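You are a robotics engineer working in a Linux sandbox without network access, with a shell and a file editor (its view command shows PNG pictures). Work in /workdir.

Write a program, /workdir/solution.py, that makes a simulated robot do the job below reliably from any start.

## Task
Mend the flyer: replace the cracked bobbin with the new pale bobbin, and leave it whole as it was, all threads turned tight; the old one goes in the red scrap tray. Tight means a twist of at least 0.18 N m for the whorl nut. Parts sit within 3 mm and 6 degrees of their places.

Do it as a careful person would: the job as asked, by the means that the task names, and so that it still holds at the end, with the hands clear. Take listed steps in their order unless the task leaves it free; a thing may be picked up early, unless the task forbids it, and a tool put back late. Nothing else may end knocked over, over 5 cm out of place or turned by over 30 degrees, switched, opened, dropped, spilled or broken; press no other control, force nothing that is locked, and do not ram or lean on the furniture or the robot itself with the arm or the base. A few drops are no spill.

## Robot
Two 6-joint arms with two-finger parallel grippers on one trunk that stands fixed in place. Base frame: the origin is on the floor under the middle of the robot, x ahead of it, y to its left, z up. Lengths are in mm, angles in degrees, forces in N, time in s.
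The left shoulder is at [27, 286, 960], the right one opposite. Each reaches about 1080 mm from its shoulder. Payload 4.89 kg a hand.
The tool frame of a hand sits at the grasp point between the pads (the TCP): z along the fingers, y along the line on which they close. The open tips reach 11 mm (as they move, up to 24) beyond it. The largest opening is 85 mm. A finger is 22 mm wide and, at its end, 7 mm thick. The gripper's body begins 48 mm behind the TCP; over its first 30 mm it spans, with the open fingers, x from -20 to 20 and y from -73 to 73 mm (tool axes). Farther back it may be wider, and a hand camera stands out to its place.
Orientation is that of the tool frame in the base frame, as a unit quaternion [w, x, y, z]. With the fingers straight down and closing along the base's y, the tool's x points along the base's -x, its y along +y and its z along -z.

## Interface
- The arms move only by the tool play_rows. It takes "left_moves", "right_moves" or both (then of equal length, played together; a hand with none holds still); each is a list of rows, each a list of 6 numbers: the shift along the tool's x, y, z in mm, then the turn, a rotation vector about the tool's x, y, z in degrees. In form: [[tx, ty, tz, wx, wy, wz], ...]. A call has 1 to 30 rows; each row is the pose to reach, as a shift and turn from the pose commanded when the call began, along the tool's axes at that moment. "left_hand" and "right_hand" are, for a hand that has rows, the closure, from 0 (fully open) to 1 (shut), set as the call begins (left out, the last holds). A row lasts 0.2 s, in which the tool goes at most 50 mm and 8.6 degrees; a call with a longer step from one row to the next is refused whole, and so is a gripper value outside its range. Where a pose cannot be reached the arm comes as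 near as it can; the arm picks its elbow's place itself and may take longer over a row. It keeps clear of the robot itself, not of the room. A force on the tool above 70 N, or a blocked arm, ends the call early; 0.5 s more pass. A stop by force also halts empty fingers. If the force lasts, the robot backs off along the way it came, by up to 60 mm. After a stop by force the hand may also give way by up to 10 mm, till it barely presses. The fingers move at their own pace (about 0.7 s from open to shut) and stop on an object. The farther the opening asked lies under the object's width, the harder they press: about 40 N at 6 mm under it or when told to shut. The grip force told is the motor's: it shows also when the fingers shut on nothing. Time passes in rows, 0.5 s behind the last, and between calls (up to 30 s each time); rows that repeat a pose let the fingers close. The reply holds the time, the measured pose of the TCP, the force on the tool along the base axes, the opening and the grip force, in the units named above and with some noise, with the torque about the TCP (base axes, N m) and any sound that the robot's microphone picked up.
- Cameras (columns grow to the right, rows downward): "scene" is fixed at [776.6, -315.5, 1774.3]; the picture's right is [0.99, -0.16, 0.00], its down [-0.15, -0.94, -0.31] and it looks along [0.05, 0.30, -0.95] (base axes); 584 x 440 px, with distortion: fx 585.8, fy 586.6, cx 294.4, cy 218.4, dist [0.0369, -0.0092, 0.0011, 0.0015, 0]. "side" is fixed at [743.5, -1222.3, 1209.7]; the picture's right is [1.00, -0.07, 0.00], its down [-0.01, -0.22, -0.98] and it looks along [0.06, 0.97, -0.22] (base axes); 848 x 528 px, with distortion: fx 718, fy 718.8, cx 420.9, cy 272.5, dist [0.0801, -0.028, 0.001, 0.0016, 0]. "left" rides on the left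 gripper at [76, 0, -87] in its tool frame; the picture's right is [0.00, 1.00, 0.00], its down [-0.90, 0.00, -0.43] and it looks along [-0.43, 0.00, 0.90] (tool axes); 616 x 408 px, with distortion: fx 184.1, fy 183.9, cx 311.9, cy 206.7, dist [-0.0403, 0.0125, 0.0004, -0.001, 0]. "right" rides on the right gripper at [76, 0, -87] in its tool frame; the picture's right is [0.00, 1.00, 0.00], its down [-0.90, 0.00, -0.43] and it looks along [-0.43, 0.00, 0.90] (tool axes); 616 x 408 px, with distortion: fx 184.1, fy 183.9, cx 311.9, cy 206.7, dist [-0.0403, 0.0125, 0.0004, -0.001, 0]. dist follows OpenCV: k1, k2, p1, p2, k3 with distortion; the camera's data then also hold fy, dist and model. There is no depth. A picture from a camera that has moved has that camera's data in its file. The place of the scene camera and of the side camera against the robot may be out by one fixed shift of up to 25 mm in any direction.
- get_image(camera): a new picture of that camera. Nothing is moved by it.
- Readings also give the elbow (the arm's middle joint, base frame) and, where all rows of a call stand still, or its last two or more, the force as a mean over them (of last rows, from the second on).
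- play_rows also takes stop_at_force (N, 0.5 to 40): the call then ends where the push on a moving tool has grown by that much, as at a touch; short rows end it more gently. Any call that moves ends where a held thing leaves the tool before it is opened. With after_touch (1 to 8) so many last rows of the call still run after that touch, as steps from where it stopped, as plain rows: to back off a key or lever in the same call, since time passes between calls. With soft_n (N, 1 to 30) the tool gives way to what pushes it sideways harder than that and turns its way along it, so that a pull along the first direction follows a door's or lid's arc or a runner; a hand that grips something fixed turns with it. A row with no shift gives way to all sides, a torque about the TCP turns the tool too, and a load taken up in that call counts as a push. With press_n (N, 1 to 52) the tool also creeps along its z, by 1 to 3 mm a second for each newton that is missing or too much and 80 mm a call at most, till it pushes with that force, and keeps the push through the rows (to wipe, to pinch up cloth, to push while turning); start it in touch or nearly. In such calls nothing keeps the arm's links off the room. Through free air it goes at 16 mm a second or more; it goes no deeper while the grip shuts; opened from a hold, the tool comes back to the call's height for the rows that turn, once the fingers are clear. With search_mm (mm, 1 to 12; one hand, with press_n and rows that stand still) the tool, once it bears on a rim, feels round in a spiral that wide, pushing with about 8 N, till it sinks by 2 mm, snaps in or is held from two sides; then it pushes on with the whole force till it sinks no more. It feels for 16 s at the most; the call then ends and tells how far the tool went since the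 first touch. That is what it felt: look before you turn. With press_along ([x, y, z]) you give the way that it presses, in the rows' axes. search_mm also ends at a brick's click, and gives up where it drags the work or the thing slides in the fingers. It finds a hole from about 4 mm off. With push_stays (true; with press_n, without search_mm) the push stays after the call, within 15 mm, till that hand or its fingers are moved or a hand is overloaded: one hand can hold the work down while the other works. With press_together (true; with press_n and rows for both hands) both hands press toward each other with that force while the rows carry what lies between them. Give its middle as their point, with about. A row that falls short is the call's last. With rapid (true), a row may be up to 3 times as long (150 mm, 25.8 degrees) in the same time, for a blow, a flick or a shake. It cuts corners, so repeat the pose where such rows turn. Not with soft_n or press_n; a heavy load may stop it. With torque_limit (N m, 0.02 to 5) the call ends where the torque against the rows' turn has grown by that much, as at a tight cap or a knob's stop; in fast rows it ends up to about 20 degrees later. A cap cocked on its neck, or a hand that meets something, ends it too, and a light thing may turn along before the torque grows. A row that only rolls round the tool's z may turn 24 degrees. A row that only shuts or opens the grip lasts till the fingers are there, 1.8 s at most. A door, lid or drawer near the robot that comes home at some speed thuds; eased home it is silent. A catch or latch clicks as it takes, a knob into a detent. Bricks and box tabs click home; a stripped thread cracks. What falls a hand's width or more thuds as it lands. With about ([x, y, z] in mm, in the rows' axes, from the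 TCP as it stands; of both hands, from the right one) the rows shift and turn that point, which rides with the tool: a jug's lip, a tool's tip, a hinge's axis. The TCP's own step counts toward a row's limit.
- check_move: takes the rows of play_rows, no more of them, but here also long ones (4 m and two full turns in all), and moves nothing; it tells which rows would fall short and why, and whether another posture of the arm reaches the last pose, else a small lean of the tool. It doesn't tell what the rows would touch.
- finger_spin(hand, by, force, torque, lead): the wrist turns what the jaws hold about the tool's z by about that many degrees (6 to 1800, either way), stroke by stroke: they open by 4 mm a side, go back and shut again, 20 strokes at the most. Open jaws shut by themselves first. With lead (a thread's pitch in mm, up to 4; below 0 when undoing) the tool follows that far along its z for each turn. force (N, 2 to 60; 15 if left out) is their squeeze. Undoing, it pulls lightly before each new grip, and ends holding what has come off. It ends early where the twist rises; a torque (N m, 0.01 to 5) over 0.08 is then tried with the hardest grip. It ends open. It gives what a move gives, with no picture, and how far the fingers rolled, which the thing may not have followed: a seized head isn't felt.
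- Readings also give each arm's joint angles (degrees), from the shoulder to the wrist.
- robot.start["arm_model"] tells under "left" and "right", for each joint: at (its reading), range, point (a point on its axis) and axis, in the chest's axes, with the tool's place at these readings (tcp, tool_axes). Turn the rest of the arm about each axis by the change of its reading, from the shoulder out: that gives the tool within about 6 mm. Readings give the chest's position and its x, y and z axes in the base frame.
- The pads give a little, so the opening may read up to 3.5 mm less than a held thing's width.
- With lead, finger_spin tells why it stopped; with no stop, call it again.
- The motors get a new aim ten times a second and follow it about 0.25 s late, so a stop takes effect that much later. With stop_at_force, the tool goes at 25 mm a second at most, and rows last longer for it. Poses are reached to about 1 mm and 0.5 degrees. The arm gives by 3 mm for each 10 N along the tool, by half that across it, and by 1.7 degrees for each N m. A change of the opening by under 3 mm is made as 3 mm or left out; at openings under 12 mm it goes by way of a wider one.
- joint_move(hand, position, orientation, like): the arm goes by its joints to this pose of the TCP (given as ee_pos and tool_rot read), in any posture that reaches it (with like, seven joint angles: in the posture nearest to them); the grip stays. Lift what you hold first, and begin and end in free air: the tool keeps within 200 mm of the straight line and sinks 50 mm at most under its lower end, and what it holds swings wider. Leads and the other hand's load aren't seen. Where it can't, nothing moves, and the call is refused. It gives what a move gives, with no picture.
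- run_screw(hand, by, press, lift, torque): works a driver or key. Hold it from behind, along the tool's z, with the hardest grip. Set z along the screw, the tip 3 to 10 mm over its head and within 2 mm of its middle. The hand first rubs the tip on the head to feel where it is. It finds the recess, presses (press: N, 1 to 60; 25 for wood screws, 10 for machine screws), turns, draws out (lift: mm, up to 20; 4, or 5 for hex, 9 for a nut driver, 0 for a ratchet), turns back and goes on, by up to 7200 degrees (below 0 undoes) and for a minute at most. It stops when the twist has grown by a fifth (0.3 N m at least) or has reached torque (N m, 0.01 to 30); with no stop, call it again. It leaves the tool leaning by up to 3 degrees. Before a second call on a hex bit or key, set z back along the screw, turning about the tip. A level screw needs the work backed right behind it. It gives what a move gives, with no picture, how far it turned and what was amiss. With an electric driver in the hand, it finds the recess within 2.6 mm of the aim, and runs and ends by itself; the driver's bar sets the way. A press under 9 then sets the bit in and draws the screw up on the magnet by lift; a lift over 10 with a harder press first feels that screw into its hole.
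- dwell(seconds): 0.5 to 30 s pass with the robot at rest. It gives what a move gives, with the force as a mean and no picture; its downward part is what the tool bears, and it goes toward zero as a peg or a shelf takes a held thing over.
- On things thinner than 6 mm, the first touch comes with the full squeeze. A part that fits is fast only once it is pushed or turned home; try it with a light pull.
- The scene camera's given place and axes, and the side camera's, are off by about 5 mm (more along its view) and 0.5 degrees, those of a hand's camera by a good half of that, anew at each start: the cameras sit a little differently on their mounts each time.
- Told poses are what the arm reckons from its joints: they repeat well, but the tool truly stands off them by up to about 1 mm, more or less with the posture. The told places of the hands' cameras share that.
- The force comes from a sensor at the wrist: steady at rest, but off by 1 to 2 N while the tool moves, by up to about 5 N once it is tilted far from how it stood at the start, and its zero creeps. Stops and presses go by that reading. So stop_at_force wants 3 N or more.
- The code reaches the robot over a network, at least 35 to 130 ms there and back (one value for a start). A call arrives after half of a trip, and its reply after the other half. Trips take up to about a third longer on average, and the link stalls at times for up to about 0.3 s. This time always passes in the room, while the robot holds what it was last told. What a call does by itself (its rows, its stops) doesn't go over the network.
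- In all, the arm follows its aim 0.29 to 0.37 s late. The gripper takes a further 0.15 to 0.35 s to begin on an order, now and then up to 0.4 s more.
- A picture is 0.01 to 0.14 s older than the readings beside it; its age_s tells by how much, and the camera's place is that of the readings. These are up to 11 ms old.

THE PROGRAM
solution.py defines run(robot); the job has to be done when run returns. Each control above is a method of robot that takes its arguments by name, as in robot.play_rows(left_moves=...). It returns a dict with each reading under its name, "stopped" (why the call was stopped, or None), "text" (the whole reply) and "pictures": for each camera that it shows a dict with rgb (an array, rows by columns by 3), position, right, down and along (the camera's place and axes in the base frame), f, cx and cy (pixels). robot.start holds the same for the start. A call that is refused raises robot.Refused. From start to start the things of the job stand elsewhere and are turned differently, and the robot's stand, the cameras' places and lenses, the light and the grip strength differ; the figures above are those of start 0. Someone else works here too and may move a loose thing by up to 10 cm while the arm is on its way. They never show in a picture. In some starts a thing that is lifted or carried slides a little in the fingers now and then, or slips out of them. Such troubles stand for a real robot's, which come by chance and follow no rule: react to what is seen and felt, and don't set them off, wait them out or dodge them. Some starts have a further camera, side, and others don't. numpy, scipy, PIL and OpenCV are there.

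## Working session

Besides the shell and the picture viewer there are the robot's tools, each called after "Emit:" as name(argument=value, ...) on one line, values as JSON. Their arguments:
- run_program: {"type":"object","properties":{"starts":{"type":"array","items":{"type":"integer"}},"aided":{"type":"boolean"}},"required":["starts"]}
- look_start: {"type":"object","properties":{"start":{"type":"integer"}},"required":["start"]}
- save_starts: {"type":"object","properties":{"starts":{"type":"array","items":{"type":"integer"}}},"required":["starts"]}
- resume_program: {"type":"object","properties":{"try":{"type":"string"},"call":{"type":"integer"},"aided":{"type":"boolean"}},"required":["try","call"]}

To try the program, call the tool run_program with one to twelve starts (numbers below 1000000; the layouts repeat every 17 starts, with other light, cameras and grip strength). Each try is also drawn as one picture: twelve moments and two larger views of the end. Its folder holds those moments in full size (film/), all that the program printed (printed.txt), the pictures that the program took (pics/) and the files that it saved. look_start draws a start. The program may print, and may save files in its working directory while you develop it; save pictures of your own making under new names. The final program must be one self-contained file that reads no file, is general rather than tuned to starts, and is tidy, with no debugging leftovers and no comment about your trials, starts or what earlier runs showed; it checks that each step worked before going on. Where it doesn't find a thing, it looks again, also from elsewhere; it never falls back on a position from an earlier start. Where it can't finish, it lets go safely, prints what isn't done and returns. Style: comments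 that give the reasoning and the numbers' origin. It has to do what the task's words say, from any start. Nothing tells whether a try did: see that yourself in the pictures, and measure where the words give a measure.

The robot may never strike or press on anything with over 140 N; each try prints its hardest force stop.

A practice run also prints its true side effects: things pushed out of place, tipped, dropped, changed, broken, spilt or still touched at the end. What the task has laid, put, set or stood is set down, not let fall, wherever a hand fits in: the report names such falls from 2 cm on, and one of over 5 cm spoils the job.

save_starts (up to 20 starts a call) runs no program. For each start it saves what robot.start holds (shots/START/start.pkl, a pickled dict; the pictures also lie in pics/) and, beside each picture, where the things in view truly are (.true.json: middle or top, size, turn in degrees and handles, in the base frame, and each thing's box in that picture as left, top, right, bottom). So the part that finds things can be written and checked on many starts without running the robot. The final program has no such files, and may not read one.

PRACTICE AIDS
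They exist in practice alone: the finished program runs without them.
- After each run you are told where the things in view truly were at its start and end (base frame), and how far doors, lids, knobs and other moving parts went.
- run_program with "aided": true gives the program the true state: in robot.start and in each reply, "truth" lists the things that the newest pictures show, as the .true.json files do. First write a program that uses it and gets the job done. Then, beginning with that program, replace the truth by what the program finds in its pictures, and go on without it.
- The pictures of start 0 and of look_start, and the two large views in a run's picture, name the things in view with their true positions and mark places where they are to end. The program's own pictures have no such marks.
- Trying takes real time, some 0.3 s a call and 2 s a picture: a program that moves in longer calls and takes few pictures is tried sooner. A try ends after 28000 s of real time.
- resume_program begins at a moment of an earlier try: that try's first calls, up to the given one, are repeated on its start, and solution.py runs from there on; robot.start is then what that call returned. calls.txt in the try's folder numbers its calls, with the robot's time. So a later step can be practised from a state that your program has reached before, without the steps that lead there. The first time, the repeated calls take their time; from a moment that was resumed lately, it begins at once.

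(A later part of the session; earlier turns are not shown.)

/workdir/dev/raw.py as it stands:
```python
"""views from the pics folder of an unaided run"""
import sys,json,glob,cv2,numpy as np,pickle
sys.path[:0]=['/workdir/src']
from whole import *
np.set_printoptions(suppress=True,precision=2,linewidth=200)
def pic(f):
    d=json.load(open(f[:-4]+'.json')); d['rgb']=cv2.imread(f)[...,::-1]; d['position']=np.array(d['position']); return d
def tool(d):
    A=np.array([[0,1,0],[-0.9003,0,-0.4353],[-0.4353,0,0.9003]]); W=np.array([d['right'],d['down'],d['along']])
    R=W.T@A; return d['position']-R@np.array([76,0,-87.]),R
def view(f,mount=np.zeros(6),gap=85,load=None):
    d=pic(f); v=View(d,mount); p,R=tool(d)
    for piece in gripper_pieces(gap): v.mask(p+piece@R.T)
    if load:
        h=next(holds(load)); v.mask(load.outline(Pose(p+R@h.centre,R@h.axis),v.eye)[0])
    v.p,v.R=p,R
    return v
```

Emit:
run_program(starts=[272,273,274,275,276,277,278,279,280])

```text
start 272: the program ran to its end; ended at 594 s after 343 calls; force stops 0; side effects: none; picture: runs/048_start272/film.png
truly, at the start (base frame, mm): spinning flyer middle [764.0, -48.0, 836.0], turned -45.0 degrees; pale bobbin middle [856.0, 84.0, 788.0], turned 9.0 degrees; nylon spacer middle [768.0, -43.0, 888.0], turned -45.0 degrees; grooved whorl middle [768.0, -43.0, 902.0], turned -45.0 degrees; whorl nut middle [768.0, -43.0, 918.0], turned -45.0 degrees; cracked bobbin middle [768.0, -43.0, 844.0], turned -45.0 degrees; red scrap tray top [953.0, -110.0, 752.0], turned -137.0 degrees
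truly, at the end (base frame, mm): spinning flyer middle [764.0, -48.0, 836.0], turned -45.0 degrees; pale bobbin middle [769.0, -44.0, 844.0], turned -28.0 degrees; nylon spacer middle [769.0, -44.0, 888.0], turned -46.0 degrees; grooved whorl middle [769.0, -44.0, 902.0], turned -46.0 degrees; whorl nut middle [769.0, -44.0, 918.0], turned 11.0 degrees; cracked bobbin middle [952.0, -110.0, 792.0], turned -30.0 degrees; red scrap tray top [953.0, -110.0, 752.0], turned -137.0 degrees
The whorl nut is turned on with 0.37 N m.
The flyer is mended, and the cracked bobbin is in the scrap tray.

start 273: the program ran to its end; ended at 646 s after 371 calls; force stops 0; side effects: none; picture: runs/048_start273/film.png
truly, at the start (base frame, mm): spinning flyer middle [724.0, -13.0, 836.0], turned -41.0 degrees; pale bobbin middle [599.0, 256.0, 788.0], turned -136.0 degrees; nylon spacer middle [728.0, -8.0, 888.0], turned -41.0 degrees; grooved whorl middle [728.0, -8.0, 902.0], turned -41.0 degrees; whorl nut middle [728.0, -8.0, 918.0], turned -41.0 degrees; cracked bobbin middle [728.0, -8.0, 844.0], turned -41.0 degrees; red scrap tray top [905.0, -112.0, 752.0], turned -134.0 degrees; blue work board middle [699.0, 20.0, 744.0], turned -44.0 degrees
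truly, at the end (base frame, mm): spinning flyer middle [723.0, -15.0, 836.0], turned -42.0 degrees; pale bobbin middle [727.0, -10.0, 844.0], turned 148.0 degrees; nylon spacer middle [727.0, -10.0, 888.0], turned -42.0 degrees; grooved whorl middle [727.0, -10.0, 902.0], turned -42.0 degrees; whorl nut middle [727.0, -10.0, 918.0], turned 10.0 degrees; cracked bobbin middle [902.0, -114.0, 792.0], turned -27.0 degrees; red scrap tray top [905.0, -112.0, 752.0], turned -134.0 degrees
The whorl nut is turned on with 0.38 N m.
The flyer is mended, and the cracked bobbin is in the scrap tray.

start 274: the program ran to its end; ended at 670 s after 385 calls; force stops 0; side effects: none; picture: runs/048_start274/film.png
truly, at the start (base frame, mm): spinning flyer middle [571.0, 34.0, 836.0], turned -92.0 degrees; pale bobbin middle [633.0, 187.0, 788.0], turned 16.0 degrees; nylon spacer middle [578.0, 34.0, 888.0], turned -92.0 degrees; grooved whorl middle [578.0, 34.0, 902.0], turned -92.0 degrees; whorl nut middle [578.0, 34.0, 918.0], turned -92.0 degrees; cracked bobbin middle [578.0, 34.0, 844.0], turned -92.0 degrees; red scrap tray top [871.0, -79.0, 752.0], turned -131.0 degrees
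truly, at the end (base frame, mm): spinning flyer middle [572.0, 36.0, 836.0], turned -92.0 degrees; pale bobbin middle [578.0, 36.0, 844.0], turned -39.0 degrees; nylon spacer middle [579.0, 36.0, 888.0], turned -106.0 degrees; grooved whorl middle [578.0, 36.0, 902.0], turned -95.0 degrees; whorl nut middle [578.0, 35.0, 918.0], turned -32.0 degrees; cracked bobbin middle [869.0, -79.0, 792.0], turned -60.0 degrees; red scrap tray top [871.0, -79.0, 752.0], turned -131.0 degrees
Setback: the fingers met something on their way to the pale bobbin.
The whorl nut is turned on with 0.39 N m.
The flyer is mended, and the cracked bobbin is in the scrap tray.

start 275: the program ran to its end; ended at 671 s after 373 calls; force stops 0; side effects: none; picture: runs/048_start275/film.png
truly, at the start (base frame, mm): spinning flyer middle [774.0, -63.0, 836.0], turned -55.0 degrees; pale bobbin middle [820.0, 126.0, 788.0], turned -27.0 degrees; nylon spacer middle [779.0, -59.0, 888.0], turned -55.0 degrees; grooved whorl middle [779.0, -59.0, 902.0], turned -55.0 degrees; whorl nut middle [779.0, -59.0, 918.0], turned -55.0 degrees; cracked bobbin middle [779.0, -59.0, 844.0], turned -55.0 degrees; red scrap tray top [1008.0, -133.0, 752.0], turned -133.0 degrees
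truly, at the end (base frame, mm): spinning flyer middle [773.0, -63.0, 836.0], turned -55.0 degrees; pale bobbin middle [779.0, -59.0, 844.0], turned -102.0 degrees; nylon spacer middle [778.0, -60.0, 888.0], turned -57.0 degrees; grooved whorl middle [778.0, -60.0, 902.0], turned -57.0 degrees; whorl nut middle [779.0, -60.0, 918.0], turned 8.0 degrees; cracked bobbin middle [1006.0, -134.0, 792.0], turned -10.0 degrees; red scrap tray top [1008.0, -133.0, 752.0], turned -133.0 degrees
Setback: the grooved whorl has slipped out of the fingers.
Setback: the nylon spacer has slipped out of the fingers.
The whorl nut is turned on with 0.37 N m.
The flyer is mended, and the cracked bobbin is in the scrap tray.

start 276: the program ran to its end; ended at 652 s after 379 calls; force stops 0; side effects: none; picture: runs/048_start276/film.png
truly, at the start (base frame, mm): spinning flyer middle [459.0, -477.0, 836.0], turned -130.0 degrees; pale bobbin middle [494.0, -318.0, 788.0], turned 117.0 degrees; nylon spacer middle [463.0, -481.0, 888.0], turned -130.0 degrees; grooved whorl middle [463.0, -481.0, 902.0], turned -130.0 degrees; whorl nut middle [463.0, -481.0, 918.0], turned -130.0 degrees; cracked bobbin middle [463.0, -481.0, 844.0], turned -130.0 degrees; red scrap tray top [486.0, -684.0, 752.0], turned 180.0 degrees; flyer leaflet middle [745.0, -546.0, 873.0], turned -86.0 degrees; blue work board middle [437.0, -444.0, 744.0], turned -90.0 degrees; scrap tray middle [486.0, -684.0, 763.0], turned -90.0 degrees
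truly, at the end (base frame, mm): spinning flyer middle [459.0, -476.0, 836.0], turned -131.0 degrees; pale bobbin middle [464.0, -479.0, 844.0], turned 137.0 degrees; nylon spacer middle [464.0, -479.0, 888.0], turned -131.0 degrees; grooved whorl middle [464.0, -480.0, 902.0], turned -129.0 degrees; whorl nut middle [464.0, -480.0, 918.0], turned -57.0 degrees; cracked bobbin middle [484.0, -682.0, 792.0], turned -141.0 degrees; red scrap tray top [486.0, -684.0, 752.0], turned 180.0 degrees; blue work board middle [437.0, -443.0, 744.0], turned -90.0 degrees
Setback: the grooved whorl has slipped out of the fingers.
The whorl nut is turned on with 0.39 N m.
The flyer is mended, and the cracked bobbin is in the scrap tray.

start 277: the program ran to its end; ended at 677 s after 390 calls; force stops 0; side effects: none; picture: runs/048_start277/film.png
truly, at the start (base frame, mm): spinning flyer middle [836.0, 161.0, 836.0], turned -47.0 degrees; pale bobbin middle [628.0, 354.0, 788.0], turned -19.0 degrees; nylon spacer middle [841.0, 165.0, 888.0], turned -47.0 degrees; grooved whorl middle [841.0, 165.0, 902.0], turned -47.0 degrees; whorl nut middle [841.0, 165.0, 918.0], turned -47.0 degrees; cracked bobbin middle [841.0, 165.0, 844.0], turned -47.0 degrees; red scrap tray top [968.0, -14.0, 752.0], turned -136.0 degrees
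truly, at the end (base frame, mm): spinning flyer middle [835.0, 160.0, 836.0], turned -49.0 degrees; pale bobbin middle [840.0, 164.0, 844.0], turned -51.0 degrees; nylon spacer middle [840.0, 164.0, 888.0], turned -50.0 degrees; grooved whorl middle [840.0, 164.0, 902.0], turned -51.0 degrees; whorl nut middle [840.0, 164.0, 918.0], turned 17.0 degrees; cracked bobbin middle [963.0, -15.0, 792.0], turned -46.0 degrees; red scrap tray top [968.0, -14.0, 752.0], turned -136.0 degrees
The whorl nut is turned on with 0.38 N m.
The flyer is mended, and the cracked bobbin is in the scrap tray.

start 278: the program ran to its end; ended at 647 s after 378 calls; force stops 0; side effects: none; picture: runs/048_start278/film.png
truly, at the start (base frame, mm): spinning flyer middle [819.0, -112.0, 836.0], turned -36.0 degrees; pale bobbin middle [770.0, 150.0, 788.0], turned 86.0 degrees; grooved whorl middle [822.0, -107.0, 902.0], turned -36.0 degrees; whorl nut middle [822.0, -107.0, 918.0], turned -36.0 degrees; cracked bobbin middle [822.0, -107.0, 844.0], turned -36.0 degrees; red scrap tray top [988.0, -218.0, 752.0], turned -134.0 degrees
truly, at the end (base frame, mm): spinning flyer middle [819.0, -113.0, 836.0], turned -37.0 degrees; pale bobbin middle [824.0, -108.0, 844.0], turned 10.0 degrees; grooved whorl middle [823.0, -108.0, 902.0], turned -37.0 degrees; whorl nut middle [823.0, -108.0, 918.0], turned -2.0 degrees; cracked bobbin middle [987.0, -216.0, 792.0], turned -20.0 degrees; red scrap tray top [988.0, -218.0, 752.0], turned -134.0 degrees
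The whorl nut is turned on with 0.38 N m.
The flyer is mended, and the cracked bobbin is in the scrap tray.

start 279: the program ran to its end; ended at 639 s after 378 calls; force stops 0; side effects: none; picture: runs/048_start279/film.png
truly, at the start (base frame, mm): spinning flyer middle [662.0, -153.0, 836.0], turned -88.0 degrees; pale bobbin middle [639.0, 41.0, 788.0], turned -72.0 degrees; nylon spacer middle [669.0, -153.0, 888.0], turned -88.0 degrees; grooved whorl middle [669.0, -153.0, 902.0], turned -87.0 degrees; whorl nut middle [669.0, -153.0, 918.0], turned -87.0 degrees; cracked bobbin middle [669.0, -153.0, 844.0], turned -88.0 degrees; red scrap tray top [855.0, -238.0, 752.0], turned -137.0 degrees
truly, at the end (base frame, mm): spinning flyer middle [662.0, -152.0, 836.0], turned -88.0 degrees; pale bobbin middle [668.0, -152.0, 844.0], turned -33.0 degrees; nylon spacer middle [668.0, -152.0, 888.0], turned -96.0 degrees; grooved whorl middle [668.0, -152.0, 902.0], turned -93.0 degrees; whorl nut middle [668.0, -152.0, 918.0], turned -29.0 degrees; cracked bobbin middle [854.0, -240.0, 792.0], turned -103.0 degrees; red scrap tray top [855.0, -238.0, 752.0], turned -137.0 degrees
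The whorl nut is turned on with 0.37 N m.
The flyer is mended, and the cracked bobbin is in the scrap tray.

start 280: the program ran to its end; ended at 645 s after 374 calls; force stops 0; side effects: none; picture: runs/048_start280/film.png
truly, at the start (base frame, mm): spinning flyer middle [571.0, -10.0, 836.0], turned 6.0 degrees; pale bobbin middle [579.0, 256.0, 788.0], turned 140.0 degrees; nylon spacer middle [570.0, -4.0, 888.0], turned 6.0 degrees; grooved whorl middle [570.0, -4.0, 902.0], turned 6.0 degrees; whorl nut middle [570.0, -4.0, 918.0], turned 6.0 degrees; cracked bobbin middle [570.0, -4.0, 844.0], turned 6.0 degrees; red scrap tray top [848.0, -155.0, 752.0], turned -135.0 degrees; blue work board middle [644.0, -18.0, 744.0], turned -45.0 degrees
truly, at the end (base frame, mm): spinning flyer middle [570.0, -11.0, 836.0], turned 5.0 degrees; pale bobbin middle [570.0, -4.0, 844.0], turned 129.0 degrees; nylon spacer middle [570.0, -4.0, 888.0], turned 6.0 degrees; grooved whorl middle [570.0, -4.0, 902.0], turned 50.0 degrees; whorl nut middle [569.0, -4.0, 918.0], turned 23.0 degrees; cracked bobbin middle [847.0, -152.0, 792.0], turned -31.0 degrees; red scrap tray top [848.0, -155.0, 752.0], turned -135.0 degrees
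The whorl nut is turned on with 0.42 N m.
The flyer is mended, and the cracked bobbin is in the scrap tray.
```

Emit:
run_program(starts=[281,282,283,284,285,286,287,288])

```text
start 281: the program ran to its end; ended at 599 s after 365 calls; force stops 0; side effects: none; picture: runs/049_start281/film.png
truly, at the start (base frame, mm): spinning flyer middle [693.0, -88.0, 836.0], turned -92.0 degrees; pale bobbin middle [682.0, 119.0, 788.0], turned -92.0 degrees; nylon spacer middle [699.0, -88.0, 888.0], turned -92.0 degrees; grooved whorl middle [699.0, -88.0, 902.0], turned -92.0 degrees; whorl nut middle [699.0, -88.0, 918.0], turned -92.0 degrees; cracked bobbin middle [699.0, -88.0, 844.0], turned -92.0 degrees; red scrap tray top [944.0, -248.0, 752.0], turned -138.0 degrees; flyer leaflet middle [975.0, 174.0, 873.0], turned -51.0 degrees; blue work board middle [745.0, -105.0, 744.0], turned -48.0 degrees
truly, at the end (base frame, mm): spinning flyer middle [692.0, -87.0, 836.0], turned -92.0 degrees; pale bobbin middle [699.0, -87.0, 844.0], turned -46.0 degrees; nylon spacer middle [699.0, -87.0, 888.0], turned -93.0 degrees; grooved whorl middle [698.0, -87.0, 902.0], turned -93.0 degrees; whorl nut middle [698.0, -87.0, 918.0], turned -26.0 degrees; cracked bobbin middle [944.0, -250.0, 792.0], turned -123.0 degrees; red scrap tray top [943.0, -248.0, 752.0], turned -138.0 degrees
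The whorl nut is turned on with 0.37 N m.
The flyer is mended, and the cracked bobbin is in the scrap tray.

start 282: the program ran to its end; ended at 607 s after 351 calls; force stops 0; side effects: none; picture: runs/049_start282/film.png
truly, at the start (base frame, mm): spinning flyer middle [715.0, -127.0, 836.0], turned -47.0 degrees; pale bobbin middle [590.0, 114.0, 788.0], turned 174.0 degrees; nylon spacer middle [719.0, -123.0, 888.0], turned -47.0 degrees; grooved whorl middle [719.0, -123.0, 902.0], turned -47.0 degrees; whorl nut middle [719.0, -123.0, 918.0], turned -47.0 degrees; cracked bobbin middle [719.0, -123.0, 844.0], turned -47.0 degrees; red scrap tray top [896.0, -235.0, 752.0], turned -133.0 degrees; blue work board middle [687.0, -107.0, 744.0], turned -43.0 degrees
truly, at the end (base frame, mm): spinning flyer middle [714.0, -128.0, 836.0], turned -47.0 degrees; pale bobbin middle [718.0, -124.0, 844.0], turned 114.0 degrees; nylon spacer middle [719.0, -124.0, 888.0], turned -33.0 degrees; grooved whorl middle [719.0, -124.0, 902.0], turned -18.0 degrees; whorl nut middle [719.0, -124.0, 918.0], turned -5.0 degrees; cracked bobbin middle [894.0, -236.0, 792.0], turned -62.0 degrees; red scrap tray top [896.0, -235.0, 752.0], turned -133.0 degrees
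The whorl nut is turned on with 0.41 N m.
The flyer is mended, and the cracked bobbin is in the scrap tray.

start 283: the program ran to its end; ended at 805 s after 468 calls; force stops 0; side effects: none; picture: runs/049_start283/film.png
truly, at the start (base frame, mm): spinning flyer middle [685.0, -18.0, 836.0], turned -97.0 degrees; pale bobbin middle [706.0, 227.0, 788.0], turned -97.0 degrees; nylon spacer middle [692.0, -19.0, 888.0], turned -97.0 degrees; grooved whorl middle [692.0, -19.0, 902.0], turned -97.0 degrees; whorl nut middle [692.0, -19.0, 918.0], turned -97.0 degrees; cracked bobbin middle [692.0, -19.0, 844.0], turned -97.0 degrees; red scrap tray top [935.0, -167.0, 752.0], turned -135.0 degrees; flyer leaflet middle [964.0, 251.0, 873.0], turned -41.0 degrees; blue work board middle [731.0, -32.0, 744.0], turned -45.0 degrees
truly, at the end (base frame, mm): spinning flyer middle [684.0, -19.0, 836.0], turned -96.0 degrees; pale bobbin middle [690.0, -19.0, 844.0], turned -53.0 degrees; nylon spacer middle [690.0, -19.0, 888.0], turned -92.0 degrees; grooved whorl middle [690.0, -19.0, 902.0], turned -67.0 degrees; whorl nut middle [691.0, -19.0, 918.0], turned -66.0 degrees; cracked bobbin middle [934.0, -166.0, 792.0], turned -142.0 degrees; red scrap tray top [935.0, -167.0, 752.0], turned -135.0 degrees
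The whorl nut is turned on with 0.38 N m.
The flyer is mended, and the cracked bobbin is in the scrap tray.

start 284: the program ran to its end; ended at 584 s after 346 calls; force stops 0; side effects: none; picture: runs/049_start284/film.png
truly, at the start (base frame, mm): spinning flyer middle [608.0, -58.0, 836.0], turned -71.0 degrees; pale bobbin middle [707.0, 117.0, 788.0], turned -81.0 degrees; nylon spacer middle [614.0, -56.0, 888.0], turned -71.0 degrees; grooved whorl middle [614.0, -56.0, 902.0], turned -71.0 degrees; whorl nut middle [614.0, -56.0, 918.0], turned -71.0 degrees; cracked bobbin middle [614.0, -56.0, 844.0], turned -71.0 degrees; red scrap tray top [907.0, -182.0, 752.0], turned -134.0 degrees
truly, at the end (base frame, mm): spinning flyer middle [608.0, -58.0, 836.0], turned -71.0 degrees; pale bobbin middle [614.0, -56.0, 844.0], turned -20.0 degrees; nylon spacer middle [614.0, -55.0, 888.0], turned -70.0 degrees; grooved whorl middle [615.0, -56.0, 902.0], turned -71.0 degrees; whorl nut middle [614.0, -55.0, 918.0], turned -24.0 degrees; cracked bobbin middle [905.0, -182.0, 792.0], turned -86.0 degrees; red scrap tray top [907.0, -182.0, 752.0], turned -134.0 degrees
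The whorl nut is turned on with 0.41 N m.
The flyer is mended, and the cracked bobbin is in the scrap tray.

start 285: the program ran to its end; ended at 667 s after 374 calls; force stops 0; side effects: none; picture: runs/049_start285/film.png
truly, at the start (base frame, mm): spinning flyer middle [754.0, 172.0, 836.0], turned -103.0 degrees; pale bobbin middle [692.0, 334.0, 788.0], turned -140.0 degrees; nylon spacer middle [760.0, 170.0, 888.0], turned -103.0 degrees; grooved whorl middle [760.0, 170.0, 902.0], turned -103.0 degrees; whorl nut middle [760.0, 170.0, 918.0], turned -103.0 degrees; cracked bobbin middle [760.0, 170.0, 844.0], turned -103.0 degrees; red scrap tray top [948.0, -37.0, 752.0], turned -137.0 degrees
truly, at the end (base frame, mm): spinning flyer middle [753.0, 171.0, 836.0], turned -104.0 degrees; pale bobbin middle [760.0, 170.0, 844.0], turned -84.0 degrees; nylon spacer middle [760.0, 169.0, 888.0], turned -104.0 degrees; grooved whorl middle [760.0, 169.0, 902.0], turned -105.0 degrees; whorl nut middle [760.0, 170.0, 918.0], turned -47.0 degrees; cracked bobbin middle [946.0, -38.0, 792.0], turned -58.0 degrees; red scrap tray top [948.0, -38.0, 752.0], turned -137.0 degrees
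The whorl nut is turned on with 0.39 N m.
The flyer is mended, and the cracked bobbin is in the scrap tray.

start 286: the program ran to its end; ended at 727 s after 412 calls; force stops 0; side effects: none; picture: runs/049_start286/film.png
truly, at the start (base frame, mm): spinning flyer middle [726.0, 4.0, 836.0], turned -23.0 degrees; pale bobbin middle [606.0, 237.0, 788.0], turned 135.0 degrees; nylon spacer middle [728.0, 10.0, 888.0], turned -23.0 degrees; grooved whorl middle [728.0, 10.0, 902.0], turned -23.0 degrees; whorl nut middle [728.0, 10.0, 918.0], turned -23.0 degrees; cracked bobbin middle [728.0, 10.0, 844.0], turned -23.0 degrees; red scrap tray top [871.0, -117.0, 752.0], turned -136.0 degrees; blue work board middle [668.0, 20.0, 744.0], turned -46.0 degrees
truly, at the end (base frame, mm): spinning flyer middle [726.0, 4.0, 836.0], turned -23.0 degrees; pale bobbin middle [728.0, 9.0, 844.0], turned 120.0 degrees; nylon spacer middle [728.0, 9.0, 888.0], turned -53.0 degrees; grooved whorl middle [728.0, 10.0, 902.0], turned -23.0 degrees; whorl nut middle [728.0, 10.0, 918.0], turned 15.0 degrees; cracked bobbin middle [869.0, -118.0, 792.0], turned -23.0 degrees; red scrap tray top [871.0, -117.0, 752.0], turned -136.0 degrees
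Setback: the whorl nut was not between the fingers as they shut.
The whorl nut is turned on with 0.39 N m.
The flyer is mended, and the cracked bobbin is in the scrap tray.

start 287: the program ran to its end; ended at 780 s after 410 calls; force stops 0; side effects: none; picture: runs/049_start287/film.png
truly, at the start (base frame, mm): spinning flyer middle [798.0, -75.0, 836.0], turned -38.0 degrees; pale bobbin middle [712.0, 109.0, 788.0], turned -151.0 degrees; nylon spacer middle [802.0, -70.0, 888.0], turned -38.0 degrees; grooved whorl middle [802.0, -70.0, 902.0], turned -38.0 degrees; whorl nut middle [802.0, -70.0, 918.0], turned -38.0 degrees; cracked bobbin middle [802.0, -70.0, 844.0], turned -38.0 degrees; red scrap tray top [909.0, -193.0, 752.0], turned -132.0 degrees; blue work board middle [697.0, -69.0, 744.0], turned -42.0 degrees
truly, at the end (base frame, mm): spinning flyer middle [798.0, -74.0, 836.0], turned -38.0 degrees; pale bobbin middle [801.0, -70.0, 844.0], turned -137.0 degrees; nylon spacer middle [802.0, -70.0, 888.0], turned -20.0 degrees; grooved whorl middle [801.0, -69.0, 902.0], turned -39.0 degrees; whorl nut middle [802.0, -69.0, 918.0], turned 3.0 degrees; cracked bobbin middle [907.0, -193.0, 792.0], turned -38.0 degrees; red scrap tray top [909.0, -192.0, 752.0], turned -132.0 degrees
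Setback: the pale bobbin has slipped out of the fingers.
Setback: the pale bobbin was not between the fingers as they shut.
The whorl nut is turned on with 0.39 N m.
The flyer is mended, and the cracked bobbin is in the scrap tray.

start 288: the program ran to its end; ended at 879 s after 471 calls; force stops 0; side effects: none; picture: runs/049_start288/film.png
truly, at the start (base frame, mm): spinning flyer middle [720.0, 0.0, 836.0], turned -21.0 degrees; pale bobbin middle [652.0, 272.0, 788.0], turned -97.0 degrees; nylon spacer middle [723.0, 6.0, 888.0], turned -21.0 degrees; grooved whorl middle [723.0, 6.0, 902.0], turned -21.0 degrees; whorl nut middle [723.0, 6.0, 918.0], turned -21.0 degrees; cracked bobbin middle [723.0, 6.0, 844.0], turned -21.0 degrees; red scrap tray top [985.0, -125.0, 752.0], turned -133.0 degrees
truly, at the end (base frame, mm): spinning flyer middle [721.0, 0.0, 836.0], turned -22.0 degrees; pale bobbin middle [724.0, 7.0, 844.0], turned -113.0 degrees; nylon spacer middle [724.0, 7.0, 888.0], turned -22.0 degrees; grooved whorl middle [723.0, 7.0, 902.0], turned -52.0 degrees; whorl nut middle [723.0, 6.0, 918.0], turned -90.0 degrees; cracked bobbin middle [983.0, -125.0, 792.0], turned 10.0 degrees; red scrap tray top [985.0, -125.0, 752.0], turned -133.0 degrees
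Setback: the whorl nut has slipped out of the fingers.
Setback: the whorl nut has slipped out of the fingers.
The whorl nut is turned on with 0.37 N m.
The flyer is mended, and the cracked bobbin is in the scrap tray.
```

```bash
cd /workdir && cp solution.py dev/good_049.py && cat dev/lst.py; ls runs/049_start283 | head; head -3 runs/049_start283/calls.txt; python3 dev/lst.py 049_start283 | cut -c1-110 | awk 'NR>8' | head -90
```

```text
import sys; sys.path[:0]=['/workdir/dev']
from raw import *
d='/workdir/runs/'+sys.argv[1]
F=[f for f in sorted(glob.glob(d+'/pics/*.png')) if '/000' not in f]
calls=[l.split() for l in open(d+'/calls.txt') if 'get_image' in l]
print(len(F),len(calls)); last=None
for f,c in zip(F,calls):
    p,R=tool(pic(f))
    if last is None or np.linalg.norm(p-last)>2.5: print(f'{c[0]}@{c[1]} {f.split("/")[-1][:5]} {p.round().astype(int)} lean{np.degrees(np.arccos(min(1,-R[2,2]))):.0f}',end=' | ')
    last=p
print()
calls.txt
film
film.png
pics
printed.txt
solution.py
1 2.4 s play_rows
2 4.8 s play_rows
3 4.9 s get_image
```

View /workdir/runs/049_start283/film.png

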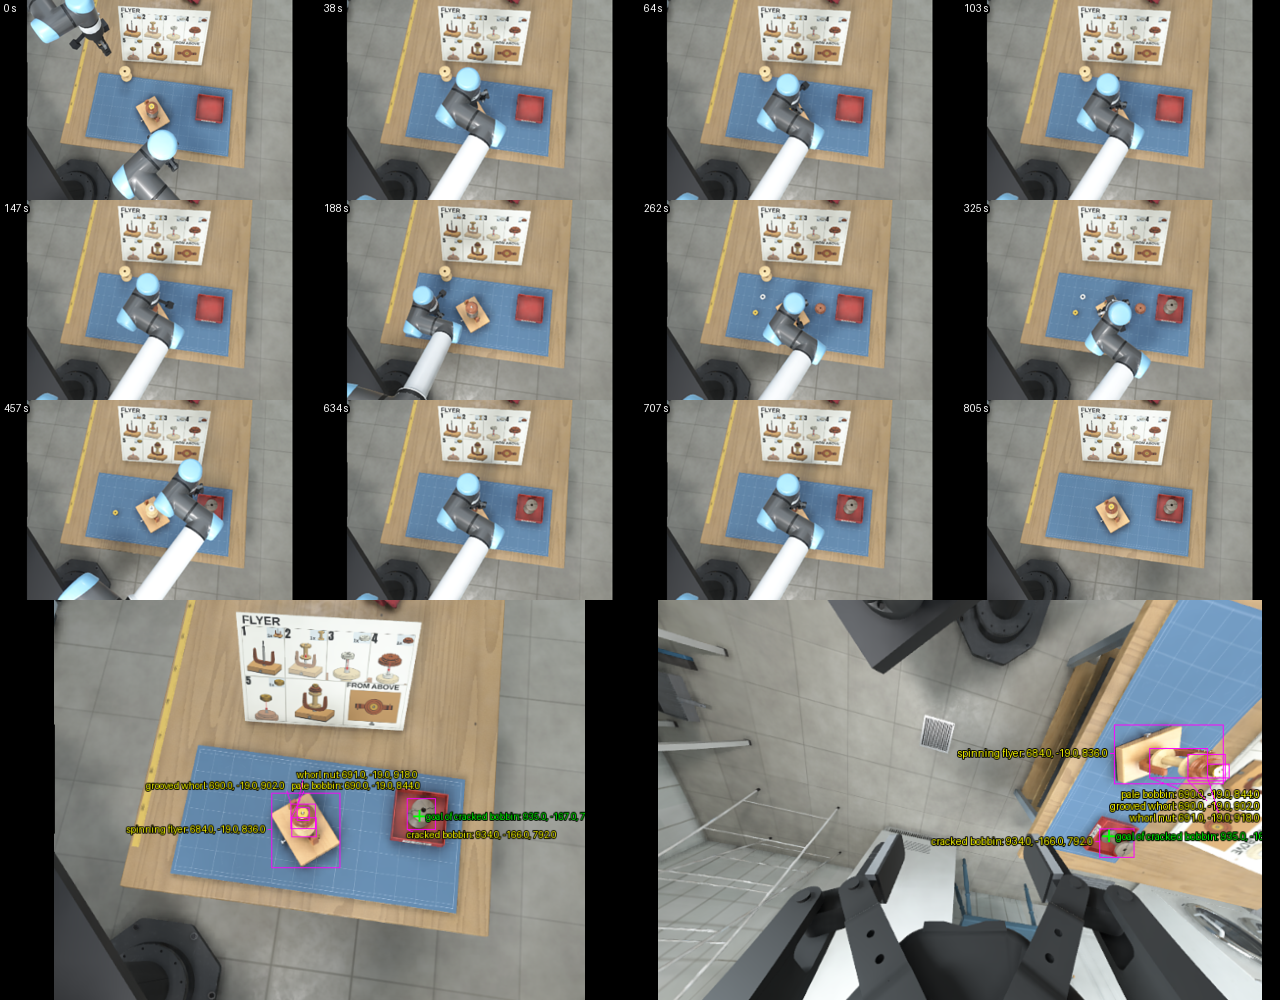

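```bash
cd /workdir && for r in 049_start283 049_start286 049_start287 049_start288 048_start274; do echo "== $r"; python3 dev/lst.py $r; done
```

```text
== 049_start283
69 69
3@4.9 003_s [ 549 -270 1951] lean42 | 9@21.9 011_r [ 691  -19 1048] lean0 | 12@27.2 015_r [695 -20 954] lean1 | 21@42.4 026_r [692 -19 985] lean0 | 98@191.6 123_r [551 101 819] lean1 | 102@199.9 128_r [691 -17 984] lean0 | 114@221.4 142_r [820 -76 815] lean1 | 117@225.2 145_r [689 -18 984] lean0 | 129@246.6 158_r [625 148 818] lean0 | 132@252.4 162_r [ 886 -182  986] lean1 | 134@256.1 164_r [686 -28 984] lean9 | 147@284.0 179_r [ 922 -172  879] lean9 | 152@292.8 185_r [693 223 872] lean20 | 156@299.5 189_r [703 226 831] lean20 | 160@304.7 193_r [ 688  -24 1029] lean20 | 162@306.1 195_r [ 689  -24 1019] lean19 | 192@347.1 228_r [691 -23 955] lean1 | 202@361.4 239_r [626 149 818] lean0 | 206@368.2 243_r [625 148 773] lean1 | 210@373.0 247_r [690 -19 984] lean0 | 212@374.5 249_r [689 -18 962] lean1 | 226@394.0 264_r [690 -21 954] lean0 | 236@407.6 275_r [821 -77 814] lean0 | 240@415.3 279_r [822 -78 875] lean0 | 251@439.5 291_r [822 -78 954] lean1 | 262@466.5 303_r [850 -84 876] lean0 | 272@486.7 314_r [873 -63 815] lean10 | 276@493.7 318_r [878 -69 772] lean10 | 280@499.0 322_r [688 -18 983] lean10 | 282@500.5 324_r [690 -18 961] lean10 | 355@585.3 400_r [689 -21 954] lean0 | 365@599.4 411_r [549 102 818] lean0 | 369@605.5 415_r [549 102 773] lean1 | 373@610.7 419_r [690 -19 984] lean1 | 375@612.2 421_r [689 -19 963] lean1 | 449@766.3 499_r [690 -20 954] lean0 | 460@783.2 510_r [ 885 -181  937] lean0 | 
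== 049_start286
75 75
3@3.9 003_s [ 651 -225 1605] lean41 | 9@19.9 011_l [ 720   11 1048] lean1 | 12@25.1 015_l [726  10 955] lean0 | 21@39.7 026_l [726  11 985] lean0 | 100@180.6 124_l [564  93 820] lean0 | 103@186.8 127_l [728  10 985] lean1 | 115@207.9 141_l [457 155 815] lean0 | 118@212.1 144_l [727  12 983] lean0 | 130@232.7 158_l [637 156 819] lean0 | 133@236.4 161_l [773 -56 983] lean0 | 135@240.3 164_l [707  23 984] lean20 | 148@265.8 178_l [ 847 -104  875] lean20 | 153@273.8 184_l [596 250 877] lean0 | 157@280.2 188_l [604 238 832] lean0 | 161@286.2 193_l [ 728   12 1032] lean0 | 163@288.3 195_l [ 727   11 1022] lean0 | 174@308.6 207_l [728   8 955] lean1 | 184@322.4 218_l [637 156 819] lean0 | 188@328.9 222_l [637 155 774] lean0 | 192@333.8 227_l [728  11 985] lean1 | 194@335.2 229_l [728  11 965] lean0 | 204@350.9 239_l [729   8 955] lean0 | 210@355.7 246_l [730  10 955] lean0 | 214@364.5 250_l [458 156 816] lean0 | 218@371.0 255_l [458 155 771] lean0 | 222@376.3 259_l [727  10 985] lean0 | 224@377.8 261_l [727  11 959] lean1 | 235@393.5 273_l [728   9 955] lean0 | 245@406.9 283_l [562  95 819] lean1 | 254@422.5 293_l [566  94 872] lean0 | 256@424.1 295_l [564  96 872] lean0 | 260@427.3 299_l [568  96 872] lean1 | 265@443.2 305_l [565  94 955] lean1 | 276@469.9 317_l [581 140 872] lean1 | 282@474.8 323_l [583 142 872] lean0 | 285@487.1 326_l [727  11 985] lean1 | 288@491.3 330_l [580 143 819] lean0 | 292@497.0 334_l [579 144 775] lean1 | 296@501.9 338_l [725  10 984] lean1 | 298@504.1 340_l [726  12 963] lean0 | 379@663.7 426_l [728   9 954] lean0 | 390@681.7 438_r [ 725   11 1045] lean1 | 393@686.9 441_r [729   8 953] lean0 | 404@705.8 452_r [ 868 -119  938] lean0 | 
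== 049_start287
77 77
3@4.3 003_s [ 619 -248 1608] lean41 | 9@20.9 011_r [ 808  -72 1046] lean1 | 12@26.4 015_r [800 -72 954] lean1 | 21@41.4 026_r [801 -69 983] lean1 | 100@192.2 125_r [622   6 819] lean0 | 103@199.2 128_r [801 -69 985] lean0 | 115@221.3 142_r [560 112 815] lean0 | 118@225.8 145_r [802 -68 983] lean1 | 130@249.8 159_r [ 651 -157  818] lean1 | 133@253.9 162_r [ 890 -203  984] lean0 | 135@256.7 164_r [793 -65 984] lean10 | 148@282.7 179_r [ 898 -189  880] lean10 | 153@288.9 185_r [719 115 876] lean0 | 157@295.8 189_r [710 110 831] lean1 | 164@307.8 197_r [712 108 937] lean0 | 173@329.7 207_r [801 -68 984] lean1 | 176@333.5 210_r [710 111 876] lean0 | 185@350.2 220_r [711 109 937] lean0 | 196@375.7 232_r [712 108 953] lean0 | 207@414.7 244_r [716  20 937] lean1 | 216@436.8 254_r [801 -69 984] lean1 | 219@440.5 257_r [715  23 876] lean1 | 223@447.1 261_r [715  23 831] lean0 | 227@451.7 265_r [ 801  -69 1029] lean0 | 229@453.1 267_r [ 801  -68 1021] lean0 | 242@477.6 281_r [801 -69 954] lean0 | 252@491.6 292_r [ 650 -157  818] lean0 | 256@497.6 296_r [ 651 -157  773] lean0 | 260@502.5 300_r [800 -69 984] lean1 | 262@504.1 302_r [801 -69 961] lean0 | 272@520.4 313_r [801 -70 954] lean0 | 282@534.6 323_r [560 112 814] lean0 | 286@541.4 328_r [560 112 769] lean0 | 290@546.8 332_r [800 -69 983] lean0 | 292@548.4 334_r [800 -69 959] lean1 | 303@565.4 345_r [802 -70 954] lean0 | 313@579.4 356_r [621   7 818] lean0 | 317@586.1 360_r [620   7 775] lean0 | 321@591.3 364_r [800 -68 985] lean0 | 323@592.7 366_r [800 -68 963] lean1 | 391@740.8 438_r [801 -69 954] lean0 | 402@758.0 450_r [ 897 -197  936] lean0 | 
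== 049_start288
91 91
3@4.3 003_s [ 507   12 1629] lean41 | 9@19.9 011_l [ 719   12 1047] lean0 | 12@25.0 015_l [717   7 955] lean0 | 14@26.6 017_l [715   9 955] lean0 | 16@28.1 019_l [717  11 956] lean1 | 21@39.2 026_l [722   6 985] lean0 | 94@167.7 117_l [723   3 955] lean0 | 103@193.6 128_l [722   6 985] lean0 | 124@227.8 152_l [565 118 872] lean0 | 135@243.1 164_l [565 118 955] lean0 | 137@244.7 166_l [563 119 955] lean1 | 146@274.1 176_l [653  54 956] lean0 | 150@277.4 180_l [653  57 956] lean0 | 152@278.9 182_l [654  55 956] lean0 | 155@291.2 186_l [722   6 986] lean1 | 165@337.9 198_l [648  53 955] lean0 | 175@356.8 209_l [629  67 819] lean0 | 179@363.9 213_l [636  61 955] lean1 | 189@381.5 224_l [630  94 819] lean33 | 193@387.1 228_l [630  69 781] lean33 | 201@401.1 237_l [510  89 794] lean61 | 204@407.9 240_l [721   5 986] lean0 | 216@428.4 253_l [655 165 815] lean0 | 219@432.3 256_l [722   5 985] lean1 | 231@454.4 269_l [773 149 819] lean1 | 234@457.7 272_l [800 -13 985] lean0 | 237@480.5 276_r [ 722    3 1046] lean0 | 240@486.5 279_r [723   4 953] lean0 | 249@499.9 288_r [700  12 984] lean20 | 262@525.5 302_r [ 961 -130  875] lean19 | 268@536.0 309_l [651 285 877] lean0 | 272@542.3 313_l [650 272 833] lean0 | 276@547.5 317_l [ 722    7 1030] lean0 | 278@548.8 319_l [ 722    6 1022] lean0 | 289@569.0 331_l [724   2 954] lean0 | 299@582.0 341_l [774 149 819] lean0 | 303@588.2 345_l [773 149 775] lean0 | 307@592.8 350_l [722   6 985] lean0 | 309@594.1 352_l [722   6 964] lean0 | 319@609.3 362_l [723   4 955] lean0 | 329@622.5 373_l [654 166 815] lean1 | 333@629.0 377_l [654 165 771] lean0 | 337@633.8 381_l [723   6 984] lean0 | 339@635.1 383_l [722   7 960] lean0 | 350@651.3 394_l [724   3 955] lean0 | 356@656.0 401_l [725   5 955] lean0 | 360@665.4 405_l [562 117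 820] lean0 | 364@671.1 409_l [563 117 774] lean0 | 368@676.0 413_l [721   5 986] lean0 | 370@677.5 415_l [722   6 963] lean0 | 450@835.6 499_l [724   4 955] lean1 | 463@857.7 512_r [ 877 -159  937] lean0 | 
== 048_start274
67 67
3@4.1 003_s [ 302   28 1953] lean42 | 9@19.2 011_l [ 578   26 1047] lean0 | 12@24.4 015_l [582  33 955] lean1 | 21@38.2 026_l [578  35 984] lean1 | 99@176.5 124_l [750  24 820] lean0 | 102@183.3 127_l [578  37 984] lean1 | 114@203.6 141_l [507 223 816] lean0 | 117@207.6 145_l [578  37 985] lean0 | 129@227.7 158_l [703 -48 820] lean0 | 132@231.5 162_l [787 -35 985] lean0 | 134@236.4 164_l [579  55 984] lean20 | 147@262.1 179_l [860 -62 878] lean20 | 152@268.8 184_l [635 182 877] lean0 | 159@281.6 192_l [639 180 938] lean0 | 163@284.9 196_l [638 183 938] lean0 | 165@286.4 198_l [640 181 938] lean0 | 168@311.1 202_l [578  36 985] lean0 | 171@314.2 205_l [664 136 877] lean1 | 175@320.6 209_l [664 137 832] lean0 | 179@326.1 214_l [ 578   36 1030] lean1 | 181@327.3 216_l [ 579   38 1021] lean0 | 193@349.6 229_l [579  34 955] lean0 | 195@351.2 231_l [577  36 955] lean1 | 197@352.7 233_l [579  38 955] lean0 | 199@354.5 235_l [581  36 955] lean0 | 203@362.7 240_l [703 -48 819] lean0 | 207@368.2 244_l [703 -47 774] lean0 | 211@372.6 248_l [577  37 985] lean1 | 213@373.9 250_l [577  37 963] lean0 | 223@389.0 261_l [579  34 954] lean0 | 233@402.2 272_l [509 223 815] lean0 | 237@408.7 276_l [509 223 771] lean0 | 241@413.3 280_l [578  36 985] lean1 | 243@414.6 282_l [578  37 960] lean1 | 268@443.6 308_l [579  33 955] lean1 | 278@457.0 319_l [749  26 819] lean0 | 282@462.9 323_l [748  27 775] lean0 | 286@467.7 327_l [577  36 984] lean1 | 288@469.0 330_l [578  37 964] lean0 | 352@605.8 398_l [579  34 955] lean1 | 363@624.2 410_r [ 578   35 1046] lean0 | 366@630.2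 413_r [573  34 953] lean0 | 377@648.6 424_r [850 -88 937] lean1 | 
```

```bash
cd /workdir && cat dev/raw.py; cat > /tmp/v283.py <<'E'
import sys; sys.path[:0]=['/workdir/dev','/workdir/src']
from raw import *
import cv2
ims=[]
for n in ('314','318','322','324'):
    f=glob.glob(f'/workdir/runs/049_start283/pics/{n}_*.png')[0]
    ims.append(cv2.resize(cv2.imread(f)[90:330,150:470],None,fx=2,fy=2,interpolation=cv2.INTER_CUBIC))
cv2.imwrite('/tmp/v.png',np.vstack([np.hstack(ims[:2]),np.hstack(ims[2:])]))
E
python3 /tmp/v283.py; sed -n 276,356p runs/049_start283/calls.txt | awk '{printf "%s:%s ",$1,$2}'
```

```text
"""views from the pics folder of an unaided run"""
import sys,json,glob,cv2,numpy as np,pickle
sys.path[:0]=['/workdir/src']
from whole import *
np.set_printoptions(suppress=True,precision=2,linewidth=200)
def pic(f):
    d=json.load(open(f[:-4]+'.json')); d['rgb']=cv2.imread(f)[...,::-1]; d['position']=np.array(d['position']); return d
def tool(d):
    A=np.array([[0,1,0],[-0.9003,0,-0.4353],[-0.4353,0,0.9003]]); W=np.array([d['right'],d['down'],d['along']])
    R=W.T@A; return d['position']-R@np.array([76,0,-87.]),R
def view(f,mount=np.zeros(6),gap=85,load=None):
    d=pic(f); v=View(d,mount); p,R=tool(d)
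    for piece in gripper_pieces(gap): v.mask(p+piece@R.T)
    if load:
        h=next(holds(load)); v.mask(load.outline(Pose(p+R@h.centre,R@h.axis),v.eye)[0])
    v.p,v.R=p,R
    return v
276:493.7 277:495.4 278:497.0 279:498.9 280:499.0 281:500.4 282:500.5 283:500.9 284:502.2 285:503.2 286:505.1 287:506.1 288:507.1 289:508.3 290:509.3 291:510.3 292:511.6 293:512.6 294:513.6 295:514.6 296:515.8 297:516.9 298:517.9 299:518.9 300:520.1 301:521.1 302:522.1 303:523.4 304:524.4 305:525.4 306:526.4 307:527.7 308:528.7 309:529.7 310:530.7 311:532.0 312:533.0 313:534.0 314:535.0 315:536.1 316:537.1 317:538.1 318:539.4 319:540.4 320:541.4 321:542.7 322:543.7 323:544.7 324:545.7 325:547.0 326:548.0 327:549.0 328:550.2 329:551.3 330:552.2 331:553.2 332:554.5 333:555.5 334:556.5 335:557.5 336:558.9 337:559.9 338:560.9 339:562.1 340:563.1 341:564.2 342:565.4 343:567.7 344:569.0 345:570.0 346:571.0 347:572.0 348:573.8 349:575.1 350:576.7 351:577.7 352:582.8 353:584.2 354:585.2 355:585.3 356:586.9 
```

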